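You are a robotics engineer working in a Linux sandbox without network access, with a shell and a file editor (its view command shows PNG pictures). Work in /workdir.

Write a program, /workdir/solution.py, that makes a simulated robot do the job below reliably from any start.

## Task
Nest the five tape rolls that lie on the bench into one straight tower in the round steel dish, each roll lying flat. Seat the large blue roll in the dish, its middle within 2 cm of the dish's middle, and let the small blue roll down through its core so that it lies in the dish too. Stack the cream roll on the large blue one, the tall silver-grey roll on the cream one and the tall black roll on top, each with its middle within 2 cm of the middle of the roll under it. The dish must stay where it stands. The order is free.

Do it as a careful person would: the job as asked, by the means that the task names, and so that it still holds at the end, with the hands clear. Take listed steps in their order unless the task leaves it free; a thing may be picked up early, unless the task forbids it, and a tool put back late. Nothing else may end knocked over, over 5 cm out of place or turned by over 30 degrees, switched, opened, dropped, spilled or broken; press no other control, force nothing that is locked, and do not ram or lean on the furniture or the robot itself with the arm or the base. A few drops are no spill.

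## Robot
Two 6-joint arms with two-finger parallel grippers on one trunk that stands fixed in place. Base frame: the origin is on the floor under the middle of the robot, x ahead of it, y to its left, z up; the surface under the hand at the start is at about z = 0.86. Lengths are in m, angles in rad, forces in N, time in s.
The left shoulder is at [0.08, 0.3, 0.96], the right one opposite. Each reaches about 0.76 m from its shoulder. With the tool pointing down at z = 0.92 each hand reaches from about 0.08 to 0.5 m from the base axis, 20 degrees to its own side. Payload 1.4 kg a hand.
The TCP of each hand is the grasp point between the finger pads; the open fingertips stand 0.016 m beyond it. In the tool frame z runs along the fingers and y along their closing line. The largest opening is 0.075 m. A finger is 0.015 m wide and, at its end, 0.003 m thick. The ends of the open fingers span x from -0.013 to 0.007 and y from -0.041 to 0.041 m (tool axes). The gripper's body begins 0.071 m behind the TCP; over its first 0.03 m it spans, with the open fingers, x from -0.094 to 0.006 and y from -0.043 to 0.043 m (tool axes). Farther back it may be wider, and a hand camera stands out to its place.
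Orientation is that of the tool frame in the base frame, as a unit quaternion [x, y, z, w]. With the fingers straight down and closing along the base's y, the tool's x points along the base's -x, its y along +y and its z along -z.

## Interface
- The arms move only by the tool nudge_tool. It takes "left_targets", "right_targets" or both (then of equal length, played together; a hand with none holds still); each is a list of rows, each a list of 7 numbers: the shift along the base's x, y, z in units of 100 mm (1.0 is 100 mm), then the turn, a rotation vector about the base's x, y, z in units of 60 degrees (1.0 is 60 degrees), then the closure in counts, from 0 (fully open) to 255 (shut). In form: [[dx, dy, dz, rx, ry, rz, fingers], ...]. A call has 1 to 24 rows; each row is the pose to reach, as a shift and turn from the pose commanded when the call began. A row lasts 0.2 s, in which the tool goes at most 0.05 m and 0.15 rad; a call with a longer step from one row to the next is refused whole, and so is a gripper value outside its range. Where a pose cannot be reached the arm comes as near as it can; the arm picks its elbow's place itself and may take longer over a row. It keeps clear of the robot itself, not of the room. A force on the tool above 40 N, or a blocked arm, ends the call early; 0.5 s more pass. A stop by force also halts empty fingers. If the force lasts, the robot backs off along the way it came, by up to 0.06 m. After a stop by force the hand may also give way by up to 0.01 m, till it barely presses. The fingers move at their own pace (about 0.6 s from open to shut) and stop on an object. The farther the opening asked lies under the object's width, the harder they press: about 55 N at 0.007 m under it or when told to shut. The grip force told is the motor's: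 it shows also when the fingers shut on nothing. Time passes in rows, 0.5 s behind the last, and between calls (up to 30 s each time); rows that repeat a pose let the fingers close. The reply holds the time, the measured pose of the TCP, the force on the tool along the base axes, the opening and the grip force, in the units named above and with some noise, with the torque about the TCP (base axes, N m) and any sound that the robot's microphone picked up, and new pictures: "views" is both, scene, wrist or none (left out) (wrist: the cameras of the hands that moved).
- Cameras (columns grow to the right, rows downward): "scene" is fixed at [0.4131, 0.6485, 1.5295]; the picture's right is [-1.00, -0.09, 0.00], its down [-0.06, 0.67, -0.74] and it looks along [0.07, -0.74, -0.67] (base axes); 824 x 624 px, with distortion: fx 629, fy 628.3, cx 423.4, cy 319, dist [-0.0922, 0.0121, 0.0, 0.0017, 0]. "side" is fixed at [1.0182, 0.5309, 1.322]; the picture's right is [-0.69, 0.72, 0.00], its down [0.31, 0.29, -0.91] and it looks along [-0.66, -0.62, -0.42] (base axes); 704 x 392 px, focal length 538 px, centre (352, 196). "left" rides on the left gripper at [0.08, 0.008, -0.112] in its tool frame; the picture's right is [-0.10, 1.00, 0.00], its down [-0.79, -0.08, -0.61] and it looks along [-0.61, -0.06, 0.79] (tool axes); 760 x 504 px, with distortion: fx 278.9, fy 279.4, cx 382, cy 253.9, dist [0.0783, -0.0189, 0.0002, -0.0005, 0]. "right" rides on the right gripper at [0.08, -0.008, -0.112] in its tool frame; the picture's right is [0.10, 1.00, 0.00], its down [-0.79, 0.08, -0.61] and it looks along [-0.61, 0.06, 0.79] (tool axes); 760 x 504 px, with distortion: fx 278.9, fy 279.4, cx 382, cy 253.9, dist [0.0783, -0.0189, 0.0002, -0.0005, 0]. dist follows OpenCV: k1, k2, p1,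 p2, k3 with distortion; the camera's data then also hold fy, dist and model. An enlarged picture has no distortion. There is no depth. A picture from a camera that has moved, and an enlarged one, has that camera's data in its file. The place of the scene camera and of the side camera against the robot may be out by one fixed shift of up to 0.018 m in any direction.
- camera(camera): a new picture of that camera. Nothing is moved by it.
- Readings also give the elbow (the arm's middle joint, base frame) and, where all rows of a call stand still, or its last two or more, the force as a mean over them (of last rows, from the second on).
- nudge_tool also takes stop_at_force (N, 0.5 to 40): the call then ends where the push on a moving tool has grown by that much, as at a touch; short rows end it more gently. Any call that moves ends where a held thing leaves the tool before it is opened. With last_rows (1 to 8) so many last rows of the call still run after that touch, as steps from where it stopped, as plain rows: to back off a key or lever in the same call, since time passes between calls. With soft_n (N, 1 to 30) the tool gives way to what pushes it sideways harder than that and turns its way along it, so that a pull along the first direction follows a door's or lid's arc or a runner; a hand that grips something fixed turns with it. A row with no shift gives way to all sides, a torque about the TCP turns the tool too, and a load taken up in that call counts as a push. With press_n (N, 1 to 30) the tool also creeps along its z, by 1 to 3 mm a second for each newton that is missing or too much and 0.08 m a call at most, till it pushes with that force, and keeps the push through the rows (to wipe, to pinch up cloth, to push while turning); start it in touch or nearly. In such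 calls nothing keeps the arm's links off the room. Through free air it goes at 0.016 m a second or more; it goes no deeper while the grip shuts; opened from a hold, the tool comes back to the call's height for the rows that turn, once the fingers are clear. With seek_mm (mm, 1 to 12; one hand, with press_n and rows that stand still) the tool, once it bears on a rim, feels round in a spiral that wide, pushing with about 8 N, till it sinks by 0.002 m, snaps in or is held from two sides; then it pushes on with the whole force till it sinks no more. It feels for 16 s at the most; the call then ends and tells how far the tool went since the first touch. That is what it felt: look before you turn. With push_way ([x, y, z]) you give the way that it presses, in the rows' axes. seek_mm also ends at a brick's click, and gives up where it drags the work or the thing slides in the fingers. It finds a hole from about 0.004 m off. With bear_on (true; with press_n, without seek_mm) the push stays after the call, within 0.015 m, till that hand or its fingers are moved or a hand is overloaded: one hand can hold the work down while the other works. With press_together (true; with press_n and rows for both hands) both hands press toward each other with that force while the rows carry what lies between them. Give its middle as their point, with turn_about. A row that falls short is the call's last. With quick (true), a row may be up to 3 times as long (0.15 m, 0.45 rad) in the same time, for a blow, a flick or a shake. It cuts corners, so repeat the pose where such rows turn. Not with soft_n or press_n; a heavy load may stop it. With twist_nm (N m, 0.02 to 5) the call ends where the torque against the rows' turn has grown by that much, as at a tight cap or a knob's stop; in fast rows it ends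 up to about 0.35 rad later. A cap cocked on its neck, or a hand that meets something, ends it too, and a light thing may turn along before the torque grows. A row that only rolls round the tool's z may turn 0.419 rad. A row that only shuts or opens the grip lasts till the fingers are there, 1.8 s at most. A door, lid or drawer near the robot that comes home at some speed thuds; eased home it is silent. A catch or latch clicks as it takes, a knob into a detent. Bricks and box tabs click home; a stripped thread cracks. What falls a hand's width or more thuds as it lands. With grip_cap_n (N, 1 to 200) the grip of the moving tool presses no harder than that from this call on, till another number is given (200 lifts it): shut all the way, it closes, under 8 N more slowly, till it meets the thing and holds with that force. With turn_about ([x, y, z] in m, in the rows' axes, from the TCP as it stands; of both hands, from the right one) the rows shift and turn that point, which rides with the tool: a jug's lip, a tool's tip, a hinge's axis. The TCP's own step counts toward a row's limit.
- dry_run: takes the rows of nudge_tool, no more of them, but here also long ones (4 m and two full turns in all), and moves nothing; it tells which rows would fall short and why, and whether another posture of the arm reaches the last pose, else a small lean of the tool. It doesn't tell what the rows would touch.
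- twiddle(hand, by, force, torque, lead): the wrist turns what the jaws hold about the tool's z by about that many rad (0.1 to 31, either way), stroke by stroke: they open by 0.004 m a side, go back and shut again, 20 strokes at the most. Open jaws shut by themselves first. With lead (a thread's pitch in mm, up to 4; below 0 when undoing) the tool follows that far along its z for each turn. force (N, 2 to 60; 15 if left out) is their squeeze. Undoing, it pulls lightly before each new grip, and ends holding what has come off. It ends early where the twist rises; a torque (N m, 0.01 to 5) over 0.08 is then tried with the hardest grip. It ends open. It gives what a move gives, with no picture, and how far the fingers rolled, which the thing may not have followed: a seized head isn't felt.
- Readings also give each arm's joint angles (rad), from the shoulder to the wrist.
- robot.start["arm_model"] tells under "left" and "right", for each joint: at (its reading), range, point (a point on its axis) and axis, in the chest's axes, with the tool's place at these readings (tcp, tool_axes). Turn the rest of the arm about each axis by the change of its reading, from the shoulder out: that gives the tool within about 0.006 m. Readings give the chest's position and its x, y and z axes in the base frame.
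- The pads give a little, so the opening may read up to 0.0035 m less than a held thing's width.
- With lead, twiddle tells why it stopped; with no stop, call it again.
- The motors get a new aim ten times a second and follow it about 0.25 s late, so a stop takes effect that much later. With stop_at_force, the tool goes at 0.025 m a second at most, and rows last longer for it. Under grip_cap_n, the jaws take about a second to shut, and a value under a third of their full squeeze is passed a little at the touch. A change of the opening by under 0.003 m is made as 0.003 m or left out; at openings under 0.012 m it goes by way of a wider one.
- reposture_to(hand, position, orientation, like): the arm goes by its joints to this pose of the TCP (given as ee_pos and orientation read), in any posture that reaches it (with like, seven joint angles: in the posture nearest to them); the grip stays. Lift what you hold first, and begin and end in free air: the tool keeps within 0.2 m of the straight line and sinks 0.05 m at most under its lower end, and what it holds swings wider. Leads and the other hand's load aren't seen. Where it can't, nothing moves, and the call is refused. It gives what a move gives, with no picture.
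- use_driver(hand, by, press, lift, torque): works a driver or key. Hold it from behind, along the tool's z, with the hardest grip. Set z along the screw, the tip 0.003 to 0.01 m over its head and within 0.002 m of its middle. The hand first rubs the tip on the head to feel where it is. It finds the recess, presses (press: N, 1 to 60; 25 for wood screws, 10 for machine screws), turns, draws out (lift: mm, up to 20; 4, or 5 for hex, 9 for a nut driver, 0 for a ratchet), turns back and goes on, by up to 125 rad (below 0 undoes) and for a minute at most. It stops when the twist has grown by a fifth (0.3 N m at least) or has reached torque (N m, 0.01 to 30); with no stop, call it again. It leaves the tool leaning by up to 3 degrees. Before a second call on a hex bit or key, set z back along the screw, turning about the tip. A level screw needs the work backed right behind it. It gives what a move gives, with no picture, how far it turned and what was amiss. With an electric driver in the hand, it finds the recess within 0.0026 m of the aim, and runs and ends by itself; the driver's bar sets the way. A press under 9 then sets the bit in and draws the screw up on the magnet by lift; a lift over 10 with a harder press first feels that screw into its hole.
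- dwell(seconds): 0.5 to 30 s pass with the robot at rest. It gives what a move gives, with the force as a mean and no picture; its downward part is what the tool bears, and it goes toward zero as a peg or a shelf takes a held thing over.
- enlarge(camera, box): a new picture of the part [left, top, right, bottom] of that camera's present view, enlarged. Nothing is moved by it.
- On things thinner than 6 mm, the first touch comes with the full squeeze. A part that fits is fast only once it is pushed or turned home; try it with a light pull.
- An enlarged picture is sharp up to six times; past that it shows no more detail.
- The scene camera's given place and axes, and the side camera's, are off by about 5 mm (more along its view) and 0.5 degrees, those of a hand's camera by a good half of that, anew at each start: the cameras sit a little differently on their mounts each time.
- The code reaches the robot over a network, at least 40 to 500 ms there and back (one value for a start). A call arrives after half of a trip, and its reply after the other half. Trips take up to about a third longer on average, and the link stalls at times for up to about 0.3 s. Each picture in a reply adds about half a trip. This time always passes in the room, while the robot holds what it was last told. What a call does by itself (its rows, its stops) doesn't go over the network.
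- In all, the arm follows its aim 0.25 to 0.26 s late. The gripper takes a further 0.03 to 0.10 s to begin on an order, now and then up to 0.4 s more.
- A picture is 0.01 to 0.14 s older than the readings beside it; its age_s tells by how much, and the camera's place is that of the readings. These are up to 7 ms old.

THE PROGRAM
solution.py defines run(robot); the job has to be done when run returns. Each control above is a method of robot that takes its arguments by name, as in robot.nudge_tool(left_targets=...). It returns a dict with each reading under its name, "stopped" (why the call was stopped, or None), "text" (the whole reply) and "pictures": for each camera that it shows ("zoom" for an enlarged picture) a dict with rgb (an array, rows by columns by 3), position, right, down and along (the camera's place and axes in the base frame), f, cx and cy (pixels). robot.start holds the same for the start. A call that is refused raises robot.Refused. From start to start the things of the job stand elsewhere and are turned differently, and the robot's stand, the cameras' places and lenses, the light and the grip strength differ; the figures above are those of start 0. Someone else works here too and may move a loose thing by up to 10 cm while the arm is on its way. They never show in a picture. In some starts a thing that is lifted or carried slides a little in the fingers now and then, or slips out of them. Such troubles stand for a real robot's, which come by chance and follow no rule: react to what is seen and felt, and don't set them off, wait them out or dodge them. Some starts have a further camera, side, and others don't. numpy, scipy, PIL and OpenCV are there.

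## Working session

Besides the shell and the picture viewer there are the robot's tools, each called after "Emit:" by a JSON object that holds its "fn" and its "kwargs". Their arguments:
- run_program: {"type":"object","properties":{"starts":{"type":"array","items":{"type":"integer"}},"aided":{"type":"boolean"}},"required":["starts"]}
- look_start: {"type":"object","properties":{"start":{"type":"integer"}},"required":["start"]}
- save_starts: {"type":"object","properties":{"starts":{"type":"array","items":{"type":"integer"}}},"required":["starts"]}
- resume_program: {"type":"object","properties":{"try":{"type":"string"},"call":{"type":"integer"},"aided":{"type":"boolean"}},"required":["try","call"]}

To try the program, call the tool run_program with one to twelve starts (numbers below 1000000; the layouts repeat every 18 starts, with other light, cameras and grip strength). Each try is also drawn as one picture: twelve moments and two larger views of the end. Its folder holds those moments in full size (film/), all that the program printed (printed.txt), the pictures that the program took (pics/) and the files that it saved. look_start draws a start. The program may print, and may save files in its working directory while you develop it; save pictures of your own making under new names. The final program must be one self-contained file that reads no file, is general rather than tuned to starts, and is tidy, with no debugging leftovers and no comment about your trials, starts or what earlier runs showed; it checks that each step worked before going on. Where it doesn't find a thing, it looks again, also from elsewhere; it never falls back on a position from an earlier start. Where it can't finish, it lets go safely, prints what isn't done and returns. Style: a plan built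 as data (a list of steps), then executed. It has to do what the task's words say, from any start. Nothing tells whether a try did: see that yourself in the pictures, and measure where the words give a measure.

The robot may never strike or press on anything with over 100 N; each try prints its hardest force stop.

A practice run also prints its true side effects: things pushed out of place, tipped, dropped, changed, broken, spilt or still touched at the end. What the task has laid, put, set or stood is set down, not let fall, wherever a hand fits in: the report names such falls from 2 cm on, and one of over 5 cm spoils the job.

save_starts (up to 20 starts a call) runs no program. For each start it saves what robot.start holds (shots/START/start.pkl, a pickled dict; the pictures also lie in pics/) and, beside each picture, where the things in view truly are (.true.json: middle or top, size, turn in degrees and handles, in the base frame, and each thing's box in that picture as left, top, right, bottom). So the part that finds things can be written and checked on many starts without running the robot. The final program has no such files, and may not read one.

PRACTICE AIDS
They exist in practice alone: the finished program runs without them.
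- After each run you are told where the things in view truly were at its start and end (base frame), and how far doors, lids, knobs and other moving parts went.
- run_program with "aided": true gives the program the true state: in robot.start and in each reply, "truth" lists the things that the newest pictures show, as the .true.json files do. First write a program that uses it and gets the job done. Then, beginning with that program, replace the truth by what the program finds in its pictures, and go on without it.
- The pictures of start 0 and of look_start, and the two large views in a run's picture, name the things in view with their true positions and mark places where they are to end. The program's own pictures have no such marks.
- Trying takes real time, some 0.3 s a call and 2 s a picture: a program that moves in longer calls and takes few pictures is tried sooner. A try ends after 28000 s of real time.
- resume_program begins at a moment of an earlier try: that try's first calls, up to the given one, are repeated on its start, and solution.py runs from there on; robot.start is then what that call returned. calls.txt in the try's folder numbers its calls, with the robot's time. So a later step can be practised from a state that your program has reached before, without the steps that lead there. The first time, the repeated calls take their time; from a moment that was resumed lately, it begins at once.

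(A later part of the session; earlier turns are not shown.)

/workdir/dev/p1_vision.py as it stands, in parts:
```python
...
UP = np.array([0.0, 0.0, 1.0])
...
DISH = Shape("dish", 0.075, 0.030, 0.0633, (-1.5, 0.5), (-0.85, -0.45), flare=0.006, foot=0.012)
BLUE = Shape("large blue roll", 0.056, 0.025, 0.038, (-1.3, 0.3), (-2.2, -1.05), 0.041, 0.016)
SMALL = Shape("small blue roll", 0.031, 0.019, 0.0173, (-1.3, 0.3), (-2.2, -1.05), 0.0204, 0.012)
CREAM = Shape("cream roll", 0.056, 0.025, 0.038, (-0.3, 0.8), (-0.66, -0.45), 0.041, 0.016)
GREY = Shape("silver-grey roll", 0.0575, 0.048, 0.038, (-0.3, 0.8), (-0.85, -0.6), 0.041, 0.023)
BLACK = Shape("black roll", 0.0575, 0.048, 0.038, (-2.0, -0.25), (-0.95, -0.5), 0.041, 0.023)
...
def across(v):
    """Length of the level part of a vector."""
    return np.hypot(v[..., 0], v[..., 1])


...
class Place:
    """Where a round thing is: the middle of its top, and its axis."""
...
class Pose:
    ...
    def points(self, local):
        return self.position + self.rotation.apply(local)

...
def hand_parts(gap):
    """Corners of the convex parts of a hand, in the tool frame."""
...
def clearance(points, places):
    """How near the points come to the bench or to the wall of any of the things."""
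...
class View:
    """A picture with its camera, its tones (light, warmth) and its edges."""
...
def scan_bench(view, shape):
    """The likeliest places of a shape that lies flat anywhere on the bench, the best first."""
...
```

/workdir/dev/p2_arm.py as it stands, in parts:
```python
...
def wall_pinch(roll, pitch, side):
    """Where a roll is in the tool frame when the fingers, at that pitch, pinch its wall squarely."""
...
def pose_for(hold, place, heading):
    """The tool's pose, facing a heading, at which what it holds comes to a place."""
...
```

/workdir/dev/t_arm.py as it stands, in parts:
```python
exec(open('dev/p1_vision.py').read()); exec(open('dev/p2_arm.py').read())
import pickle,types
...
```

View /tmp/m.png

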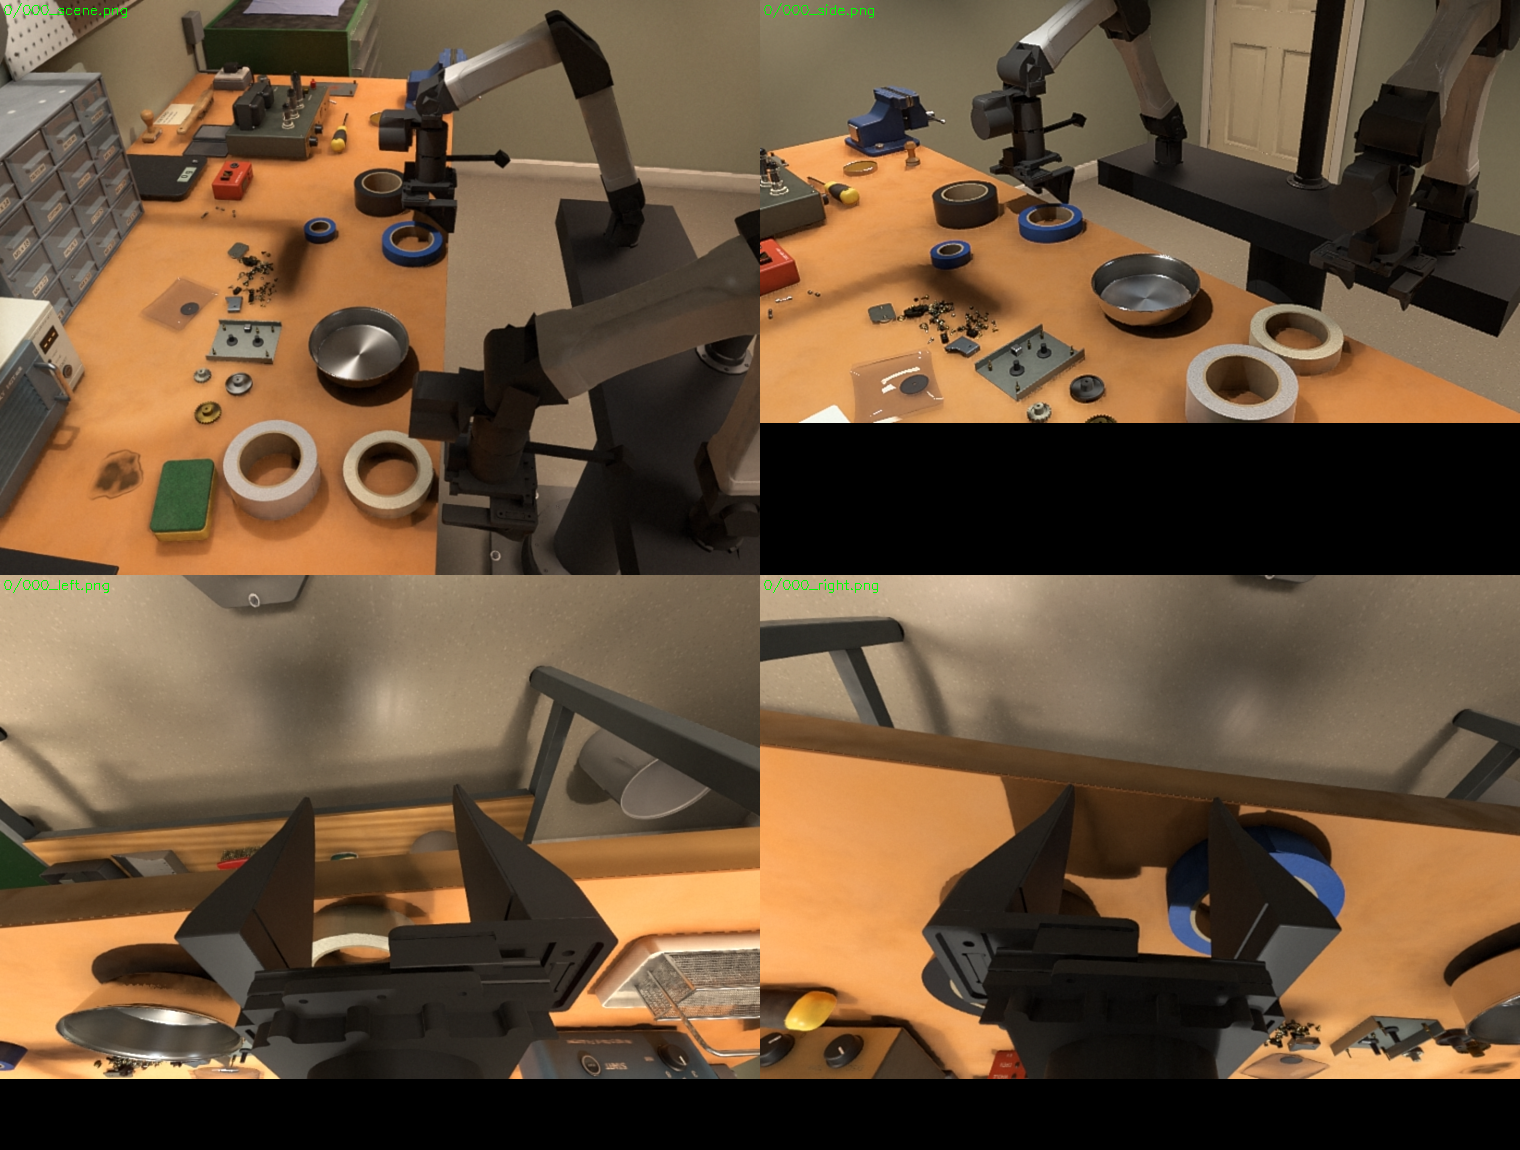

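```bash
cd /workdir; cat > dev/t_scene2.py <<'E'
exec(open('dev/p1_vision.py').read())
import pickle,json,time,sys
np.set_printoptions(suppress=True,precision=1,linewidth=200)
order=[BLUE,DISH,SMALL,CREAM,GREY,BLACK]
cam=sys.argv[1]
for s in range(18):
    d=pickle.load(open(f'shots/{s}/start.pkl','rb')); T=json.load(open(f'shots/{s}/pics/000_scene.true.json'))['things']
    t0=time.time(); v=View(d['pictures'][cam]); line=''
    for sh,th in zip(order,T):
        tr=np.r_[th['centre'][:2],th['foot_top_z'][1]]
        fits=scan_bench(v,sh)
        good=[f for f in fits if across(f.place.top-tr)<.035]; bad=[f for f in fits if across(f.place.top-tr)>=.035]
        g=good[0] if good else None; b=bad[0] if bad else None
        line+=' | '+('%.2f %.2f'%(g.edges,g.colour) if g else '---- ----')+(' (%.2f %.1f)'%(b.edges,b.colour) if b else '           ')+('!' if not g or not g.sure or (b and b.merit>g.merit) else ' ')
    print('%2d'%s,line,round(time.time()-t0,1))
E
python3 dev/t_scene2.py scene; python3 dev/t_scene2.py side
```

```text
 0  | 0.72 0.95 (0.28 0.4)  | 0.80 1.00 (0.57 0.9)  | 0.69 1.00 (0.45 0.4)  | 0.68 1.00 (0.35 0.8)  | 0.72 1.00 (0.39 1.0)  | 0.67 0.99 (0.41 1.0)  2.4
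 1  | 0.84 1.00 (0.31 0.7)  | 0.82 1.00 (0.59 0.9)  | 0.83 1.00 (0.40 0.5)  | 0.67 0.81 (0.51 0.9)  | 0.73 1.00 (0.53 0.7)  | 0.86 1.00 (0.48 0.9)  2.6
 2  | 0.75 1.00             | 0.75 1.00 (0.44 0.9)  | 0.71 1.00 (0.37 0.4)  | 0.53 0.73 (0.31 0.9)! | 0.62 1.00 (0.32 0.8)  | 0.72 1.00 (0.41 1.0)  1.7
 3  | 0.85 1.00 (0.30 0.4)  | 0.82 1.00 (0.50 0.9)  | 0.85 1.00 (0.33 0.5)  | 0.75 1.00 (0.50 0.9)  | 0.74 1.00 (0.55 1.0)  | 0.90 1.00 (0.48 1.0)  2.0
 4  | 0.81 1.00 (0.23 0.6)  | 0.74 1.00 (0.45 1.0)  | 0.83 1.00 (0.31 0.6)  | 0.51 0.63 (0.38 0.7)! | 0.55 0.76 (0.56 0.4)  | 0.70 0.87 (0.56 0.8)  1.6
 5  | 0.73 1.00 (0.36 0.6)  | 0.74 1.00 (0.54 1.0)  | 0.71 1.00 (0.41 0.7)  | 0.69 1.00 (0.47 0.9)  | 0.70 1.00 (0.60 1.0)  | 0.81 1.00 (0.46 1.0)  2.1
 6  | 0.86 1.00 (0.32 0.4)  | 0.79 1.00 (0.52 0.9)  | 0.80 1.00 (0.37 0.5)  | 0.72 1.00 (0.49 0.8)  | 0.68 1.00 (0.46 1.0)  | 0.89 1.00 (0.68 0.5)  2.3
 7  | 0.77 1.00 (0.21 0.5)  | 0.71 1.00 (0.48 1.0)  | 0.73 1.00 (0.27 0.5)  | 0.70 1.00 (0.48 1.0)  | 0.67 1.00 (0.65 0.7)  | 0.82 1.00 (0.46 0.9)  2.0
 8  | 0.61 0.74 (0.29 0.6)  | 0.73 1.00 (0.55 0.9)  | 0.74 1.00 (0.28 0.7)  | 0.73 1.00 (0.42 1.0)  | 0.62 0.71 (0.60 1.0)! | 0.81 1.00 (0.47 0.9)  1.8
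 9  | 0.84 1.00 (0.29 0.3)  | 0.81 1.00 (0.58 1.0)  | 0.76 1.00 (0.40 0.6)  | 0.68 1.00 (0.37 0.9)  | 0.76 1.00 (0.57 1.0)  | 0.78 0.98 (0.40 0.9)  1.6
10  | 0.81 1.00 (0.35 0.3)  | 0.85 1.00 (0.49 1.0)  | 0.80 1.00 (0.40 0.5)  | 0.65 1.00 (0.41 0.8)  | 0.79 1.00 (0.54 1.0)  | 0.78 0.97 (0.45 0.9)  2.0
11  | 0.73 0.82 (0.33 0.3)  | 0.77 1.00 (0.54 0.9)  | 0.82 1.00 (0.43 0.4)  | 0.73 1.00 (0.48 0.8)  | 0.72 1.00 (0.49 1.0)  | 0.88 1.00 (0.72 0.6)  1.7
12  | 0.83 1.00 (0.24 0.3)  | 0.78 1.00 (0.47 1.0)  | 0.88 0.99 (0.35 0.4)  | 0.65 0.66 (0.54 1.0)! | 0.73 1.00 (0.70 0.5)  | 0.89 1.00 (0.73 0.5)  1.7
13  | 0.72 0.97 (0.27 0.4)  | 0.75 1.00 (0.51 0.9)  | 0.71 1.00 (0.32 0.6)  | 0.73 1.00 (0.49 0.7)  | 0.52 0.73 (0.61 1.0)! | 0.81 1.00 (0.54 0.8)  1.6
14  | 0.74 1.00 (0.19 0.7)  | 0.74 1.00 (0.46 1.0)  | 0.76 1.00 (0.24 0.7)  | 0.70 0.95 (0.44 0.7)  | 0.69 1.00 (0.50 0.9)  | 0.81 1.00 (0.69 0.6)  1.8
15  | 0.74 1.00 (0.21 0.6)  | 0.72 1.00 (0.47 1.0)  | 0.74 1.00 (0.37 0.4)  | 0.71 1.00 (0.47 1.0)  | 0.67 1.00 (0.56 1.0)  | 0.83 1.00 (0.45 1.0)  1.8
16  | 0.70 0.71 (0.31 0.2)  | 0.83 1.00 (0.45 0.9)  | 0.81 1.00 (0.41 0.4)  | 0.47 0.79 (0.41 0.8)! | 0.69 0.83 (0.35 0.8)  | 0.87 1.00 (0.69 0.6)  1.7
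17  | 0.73 1.00 (0.24 0.5)  | 0.75 1.00 (0.53 1.0)  | 0.71 1.00 (0.27 0.7)  | 0.71 1.00 (0.45 0.8)  | 0.69 1.00 (0.68 0.8)  | 0.81 1.00 (0.39 0.9)  2.3
 0  | 0.65 0.91 (0.36 0.5)  | 0.70 0.99 (0.58 0.9)  | 0.66 0.99 (0.39 0.9)  | 0.63 1.00 (0.42 0.9)  | 0.70 1.00 (0.40 1.0)  | 0.65 0.80 (0.40 1.0)  1.8
 1  | 0.84 1.00 (0.44 0.6)  | 0.75 1.00 (0.55 1.0)  | 0.77 1.00 (0.45 0.7)  | 0.69 0.81 (0.46 0.8)  | 0.80 1.00 (0.38 0.7)  | 0.79 0.72 (0.49 1.0)  2.0
 2  | 0.83 1.00 (0.40 0.7)  | 0.90 0.93 (0.71 0.7)  | 0.79 1.00 (0.39 1.0)  | 0.81 1.00 (0.66 1.0)  | 0.84 1.00 (0.61 0.9)  | 0.90 1.00 (0.58 0.9)  2.2
 3  | 0.70 0.98 (0.32 0.3)  | 0.77 0.99 (0.53 1.0)  | 0.59 0.89 (0.40 1.0)  | 0.71 1.00 (0.42 0.9)  | 0.70 1.00 (0.46 1.0)  | 0.63 0.68 (0.45 1.0)  2.1
 4  | 0.48 0.51 (0.45 0.3)! | 0.73 0.96 (0.67 1.0)  | 0.60 0.77 (0.47 0.6)  | 0.56 0.63 (0.57 0.8)! | 0.70 1.00 (0.62 0.4)  | 0.66 0.80 (0.50 0.9)  2.2
 5  | 0.56 0.87 (0.41 0.5)  | 0.67 0.97 (0.54 1.0)  | 0.56 0.86 (0.36 1.0)  | 0.53 1.00 (0.42 0.8)! | 0.69 1.00 (0.35 0.9)  | 0.60 0.59 (0.42 1.0)  1.9
 6  | 0.71 0.99 (0.44 0.3)  | 0.72 0.99 (0.50 0.9)  | 0.61 0.89 (0.42 0.9)  | 0.68 1.00 (0.52 0.5)  | 0.60 1.00 (0.51 1.0)  | 0.70 0.68 (0.48 1.0)  1.8
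 7  | 0.79 1.00 (0.34 0.4)  | 0.81 0.98 (0.71 0.9)  | 0.68 0.87 (0.34 0.9)  | 0.65 0.95 (0.62 1.0)  | 0.79 0.90 (0.78 0.9)  | 0.78 0.97 (0.49 1.0)  2.1
 8  | 0.70 0.99 (0.35 0.5)  | 0.79 1.00 (0.47 1.0)  | 0.61 0.87 (0.44 0.7)  | 0.63 1.00 (0.61 0.6)  | 0.63 0.90 (0.54 1.0)  | 0.73 0.77 (0.45 0.9)  2.1
 9  | 0.56 0.52 (0.34 0.4)  | 0.77 0.88 (0.56 1.0)  | 0.69 0.99 (0.36 1.0)  | 0.67 1.00 (0.61 1.0)  | 0.70 0.99 (0.51 0.8)  | 0.79 1.00 (0.48 0.9)  2.5
10  | 0.84 1.00 (0.29 0.6)  | 0.86 0.98 (0.62 0.9)  | 0.84 1.00 (0.47 0.4)  | 0.80 1.00 (0.71 0.9)  | 0.81 1.00 (0.57 1.0)  | 0.90 1.00 (0.52 1.0)  2.5
11  | 0.79 0.90 (0.39 0.5)  | 0.78 0.98 (0.51 1.0)  | 0.82 0.97 (0.42 0.9)  | 0.67 0.84 (0.50 0.7)  | 0.79 1.00 (0.35 0.9)  | 0.78 0.77 (0.46 1.0)  1.7
12  | 0.77 1.00 (0.43 0.2)  | 0.84 0.94 (0.60 1.0)  | 0.71 0.64 (0.35 1.0)  | 0.62 0.79 (0.73 1.0)! | 0.79 1.00 (0.43 0.7)  | 0.80 0.99 (0.79 0.7)  2.0
13  | 0.57 0.88 (0.36 0.8)  | ---- ---- (0.65 1.0)! | 0.65 0.88 (0.32 1.0)  | 0.64 0.98 (0.60 1.0)  | ---- ---- (0.46 0.9)! | 0.74 1.00 (0.41 1.0)  1.8
14  | 0.76 1.00 (0.35 0.7)  | 0.69 0.78 (0.62 1.0)! | 0.72 1.00 (0.44 0.6)  | 0.68 0.99 (0.64 0.9)  | 0.80 1.00 (0.60 1.0)  | 0.84 1.00 (0.78 0.5)  2.2
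15  | 0.67 0.99 (0.36 0.5)  | 0.80 0.95 (0.67 1.0)  | 0.64 0.75 (0.43 1.0)  | 0.69 0.96 (0.59 1.0)  | 0.74 0.98 (0.51 0.7)  | 0.74 1.00 (0.50 1.0)  2.1
16  | 0.60 0.44 (0.42 0.3)! | 0.77 1.00 (0.68 0.9)  | 0.64 1.00 (0.43 0.5)  | 0.63 0.88 (0.42 0.7)  | 0.56 0.59 (0.46 0.6)  | 0.80 1.00 (0.59 0.8)  1.9
17  | 0.72 1.00             | 0.81 0.99 (0.63 0.9)  | 0.72 0.98 (0.38 0.6)  | 0.75 1.00 (0.58 1.0)  | 0.77 1.00 (0.48 0.9)  | 0.76 1.00 (0.48 0.9)  2.4
```

```bash
cd /workdir; cat solution.py | head -60; cat dev/ana2.py | head -50; ls runs/004_start2/pics | head -40
```

```text
import pickle, numpy as np, os, sys
from scipy.spatial.transform import Rotation as Rot
LOG=[]
def ori(az,th):
    return Rot.from_euler('z',az,degrees=True)*Rot.from_euler('y',-th,degrees=True)*Rot.from_quat([0,1,0,0])
class X:
    def __init__(s,robot):
        s.robot=robot; s.r=dict(robot.start); s.grip={'left':0,'right':0}; s.rec('start',robot.start)
        s.cmd={h:s.pose(h) for h in s.grip}
    def rec(s,tag,r,show=False):
        LOG.append((tag,r))
        s.r.update({k:v for k,v in r.items() if k.startswith(('left','right','t'))})
        if show: print('##',tag,r.get('text',''))
        if r.get('stopped'): print('STOP',tag,r['stopped'],r['text'])
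        return r
    def pose(s,h):
        return np.array(s.r[h+'_ee_pos']),Rot.from_quat(s.r[h+'_orientation'])
    def move(s,h,p,R,g=None,views='none',tag='move',rel_cmd=False,step=.03,hold=2,**kw):
        p0,R0=s.cmd[h] if rel_cmd else s.pose(h)
        if g is not None: s.grip[h]=g
        dp=np.array(p)-p0; dr=(R*R0.inv()).as_rotvec()
        n=int(min(24-hold,max(2,np.ceil(np.linalg.norm(dp)/step),np.ceil(np.linalg.norm(dr)/.1))))
        rows=[[*(dp*k/n*10),*(dr*k/n/(np.pi/3)),s.grip[h]] for k in range(1,n+1)]
        rows+= [rows[-1]]*hold
        kw[h+'_targets']=[[float(x) for x in r] for r in rows]
        if views!='none': kw['views']=views
        r=s.rec(tag,s.robot.nudge_tool(**kw))
        s.cmd[h]=(s.cmd[h][0]+dp,Rot.from_rotvec(dr)*s.cmd[h][1])
        p1,R1=s.pose(h); print(tag,'t',r['t'],'p',np.round(p1,4),'err',np.round((p1-p)*1000,1),np.round(np.degrees((R1*R.inv()).as_rotvec()),2),'F',r[h+'_force'],r.get(h+'_mean force'),'gap',r[h+'_finger_gap'],r[h+'_finger_force'],[l for l in r['text'].split('\n') if not l.startswith(('left_','right_','chest','t:')) and 'allow a turn' not in l])
        return r
    def zoom(s,cam,box): return s.rec('zoom',s.robot.enlarge(camera=cam,box=[int(b) for b in box]))
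    def save(s): pickle.dump(LOG,open('log.pkl','wb'))
def proj(pic,P):
    d=np.array(P)-pic['position']; z=d@pic['along']; return np.array([pic['cx']+pic['f']*(d@pic['right'])/z,pic['cy']+pic['f']*(d@pic['down'])/z])
def run(robot):
    x=X(robot); rng=np.random.default_rng(1)
    T=robot.start['truth'][:6]; C=[np.array(t['centre']) for t in T]
    cm=[]
    def mv(h,p,R,**k):
        import io,contextlib
        with contextlib.redirect_stdout(io.StringIO()):
            r=x.move(h,p,R,rel_cmd=True,**k)
        r['cmd']=(h,x.cmd[h][0].copy(),x.cmd[h][1].as_quat())
        if 'out of reach' in r['text']: print('short',h,p)
    for h in ('left','right'):
        p,R=x.cmd[h]; mv(h,p+[0,0,.09],ori(0,10))
    def pol(h,r,az,z):
        b=np.array([.06,.3 if h=='left' else -.3]); a=np.radians(az)
        return np.r_[b+r*np.array([np.cos(a),np.sin(a)]),z]
    for h,sg in (('right',1),('left',-1)):
        for r,az,z,th,ph in ((.36,10,.99,10,0),(.42,15,1.02,25,0),(.45,0,.97,25,20),(.50,5,.98,35,0),(.56,10,1.0,48,0),(.50,25,1.0,35,-20),(.44,35,1.0,25,0),(.52,35,1.03,45,0),(.40,20,.98,15,25),(.38,0,1.0,15,0)):
            mv(h,pol(h,r,sg*az,z),ori(sg*(az+ph),th),views='wrist',tag='look',hold=3)
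        p0=pol(h,.55,sg*25,1.0); R=ori(sg*25,42); mv(h,p0,R)
        for k in range(24):
            d=rng.normal(size=3); d*=rng.choice([.003,.008,.02])/np.linalg.norm(d)
            mv(h,.7*x.cmd[h][0]+.3*p0+d,R,hold=1 if k%2 else 3)
        mv(h,pol(h,.3,-sg*20,1.0),ori(-sg*20,15))
    x.save()
import sys,pickle,time; sys.path.insert(0,'dev')
from vis import *
from scipy.optimize import least_squares
np.set_printoptions(suppress=True,linewidth=160,precision=1)
ims=[]; res=[]
for s in (2,12,15):
    L=pickle.load(open(f'runs/004_start{s}/log.pkl','rb'))
    for tag,r in L:
        if tag!='look': continue
        h=r['cmd'][0]; v=View(r['pictures'][h]); p=np.array(r[h+'_ee_pos']); R=Rot.from_quat(r[h+'_orientation'])
        for part in hand_parts(r[h+'_finger_gap']): hide(v,p+R.apply(part))
        out=v.rgb[:,:,::-1].copy(); out[v.hidden>0]//=2; F=[]
        for sh,th in zip(SHAPES,r['truth']):
            tr=np.r_[th['centre'][:2],th['foot_top_z'][1]]
            _,uv,_,_,seen=trace(v,sh,tr[None],UP[None],24)
            if (v.pixels(uv)[2]&seen).sum()<.5*seen.sum() or np.linalg.norm(tr-v.origin)>.36: continue
            f=locate(v,sh,tr,UP,np.array([.03,.03,.025]),.1)
            if f is None: continue
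            for u,k in zip(f['uv'],f['hit']): cv2.circle(out,tuple(np.rint(u).astype(int).tolist()),1,(0,255,0) if k>.5 else (0,0,255),-1)
            cv2.putText(out,'%s %.2f %.2f'%(sh.name,f['match'],f['colour']),(5,20+20*len(F)),0,.6,(255,255,255),2)
            F.append((sh,tr,f))
        ims.append(out)
        G=[x for x in F if x[2]['match']>.55]
        if len(G)>=2:
            def f(x):
                E=Rot.from_rotvec(x[3:]); return np.concatenate([np.r_[(E.apply(f['top']-p)+p+x[:3]-tr)/(np.linalg.norm(f['sd'][:3])+.0006),(E.apply(f['axis'])-UP)/(f['sd'][3:].max()+.003)] for sh,tr,f in G])
            o=least_squares(f,np.zeros(6)); x=o.x
            res.append((s,h,r[h+'_joint angles'],p,R,x))
            print(s,h,p*100,'dp',x[:3]*1e3,'rot(tool)',np.degrees(R.inv().apply(x[3:])),len(G),'res %.1f'%np.abs(o.fun).max())
pickle.dump(res,open('dev/err.pkl','wb'))
sel=[ims[i] for i in (1,3,4,6,7,12,16,24,27,45,52,57)]
cv2.imwrite('m0.png',cv2.resize(np.vstack([np.hstack(sel[i:i+3]) for i in range(0,12,3)]),None,fx=.75,fy=.75,interpolation=cv2.INTER_AREA))
000_left.json
000_left.png
000_right.json
000_right.png
000_scene.json
000_scene.png
000_side.json
000_side.png
003_right.json
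003_right.png
004_right.json
004_right.png
006_right.json
006_right.png
007_right.json
007_right.png
008_right.json
008_right.png
010_right.json
010_right.png
011_right.json
011_right.png
012_right.json
012_right.png
014_right.json
014_right.png
015_right.json
015_right.png
050_left.json
050_left.png
051_left.json
051_left.png
052_left.json
052_left.png
054_left.json
054_left.png
055_left.json
055_left.png
056_left.json
056_left.png
```

```bash
cd /workdir; cat > dev/t_nest.py <<'E'
exec(open('dev/p1_vision.py').read()); exec(open('dev/p2_arm.py').read())
np.set_printoptions(suppress=True,precision=1,linewidth=200)
def dense(gap):
    out=[]
    for part in hand_parts(gap):
        s=np.linspace(0,1,31)[:,None,None]
        out.append((part[:4]+s*(part[4:]-part[:4])).reshape(-1,3))
    return np.vstack(out)
c=np.array([.5,0,0])
places={DISH:Place(c+[0,0,.902],UP)}
for roll,z,pl in ((BLUE,.897,places),(SMALL,.891,{**places,BLUE:Place(c+[0,0,.897],UP)})):
  for pinch in (roll.pinch,roll.pinch-.003):
    r=replace(roll,pinch=pinch)
    for pitch in (15,20,30,40,45,50,55):
        hold=wall_pinch(r,np.radians(pitch),1)
        res=[]
        for gap in (r.radius-r.bore+.001,r.radius-r.bore+.007):
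            best=(-1,)
            for dx in np.arange(-.006,.0061,.001):
                for dy in np.arange(-.006,.0061,.001):
                    p=pose_for(hold,Place(c+[dx,dy,z],UP),0)
                    pts=p.points(dense(gap)); 
                    pts=pts[pts[:,2]>.8725]
                    b=list(pl.items())[-1]
                    cl=min(clearance(pts,pl), b[0].bore-r.radius-np.hypot(dx,dy))
                    best=max(best,(cl,dx,dy))
            res.append(np.array(best)*1000)
        print(roll.name,pinch,pitch,res)
E
python3 dev/t_nest.py
```

```text
large blue roll 0.016 15 [array([5.8, 1. , 1. ]), array([4.3, 0. , 3. ])]
large blue roll 0.016 20 [array([5.5, 1. , 1. ]), array([4.3, 0. , 3. ])]
large blue roll 0.016 30 [array([5.3, 0. , 2. ]), array([4.1, 1. , 3. ])]
large blue roll 0.016 40 [array([4.4, 2. , 2. ]), array([3.3, 0. , 4. ])]
large blue roll 0.016 45 [array([3.7, 2. , 3. ]), array([2.8, 2. , 4. ])]
large blue roll 0.016 50 [array([3.3, 0. , 4. ]), array([2.3, 0. , 5. ])]
large blue roll 0.016 55 [array([2.3, 0. , 5. ]), array([1.5, 3. , 5. ])]
large blue roll 0.013000000000000001 15 [array([6.1, 0. , 1. ]), array([4.6, 1. , 2. ])]
large blue roll 0.013000000000000001 20 [array([5.9, 1. , 1. ]), array([4.5, 1. , 2. ])]
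large blue roll 0.013000000000000001 30 [array([5.4, 1. , 1. ]), array([4.3, 0. , 3. ])]
large blue roll 0.013000000000000001 40 [array([5.1, 1. , 2. ]), array([3.8, 1. , 3. ])]
large blue roll 0.013000000000000001 45 [array([4.3, 2. , 2. ]), array([3.4, 2. , 3. ])]
large blue roll 0.013000000000000001 50 [array([4., 1., 3.]), array([3.1, 1. , 4. ])]
large blue roll 0.013000000000000001 55 [array([3., 1., 4.]), array([2.2, 1. , 5. ])]
small blue roll 0.012 15 [array([3., 0., 4.]), array([1.7, 1. , 5. ])]
small blue roll 0.012 20 [array([2.9, 0. , 4. ]), array([1.7, 1. , 5. ])]
small blue roll 0.012 30 [array([2.6, 1. , 4. ]), array([1.4, 2. , 5. ])]
small blue roll 0.012 40 [array([2., 3., 4.]), array([1., 3., 5.])]
small blue roll 0.012 45 [array([1.8, 1. , 5. ]), array([0.7, 2. , 6. ])]
small blue roll 0.012 50 [array([1.3, 4. , 4. ]), array([0.3, 3. , 6. ])]
small blue roll 0.012 55 [array([0.7, 3. , 5. ]), array([0.1, 3. , 6. ])]
small blue roll 0.009000000000000001 15 [array([3., 0., 4.]), array([2., 0., 5.])]
small blue roll 0.009000000000000001 20 [array([3., 0., 4.]), array([1.9, 0. , 5. ])]
small blue roll 0.009000000000000001 30 [array([2.9, 1. , 4. ]), array([1.6, 2. , 5. ])]
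small blue roll 0.009000000000000001 40 [array([2.5, 2. , 4. ]), array([1.2, 3. , 5. ])]
small blue roll 0.009000000000000001 45 [array([2., 3., 4.]), array([0.9, 3. , 5. ])]
small blue roll 0.009000000000000001 50 [array([1.6, 1. , 5. ]), array([0.7, 2. , 6. ])]
small blue roll 0.009000000000000001 55 [array([1.2, 3. , 5. ]), array([0.3, 3. , 6. ])]
```

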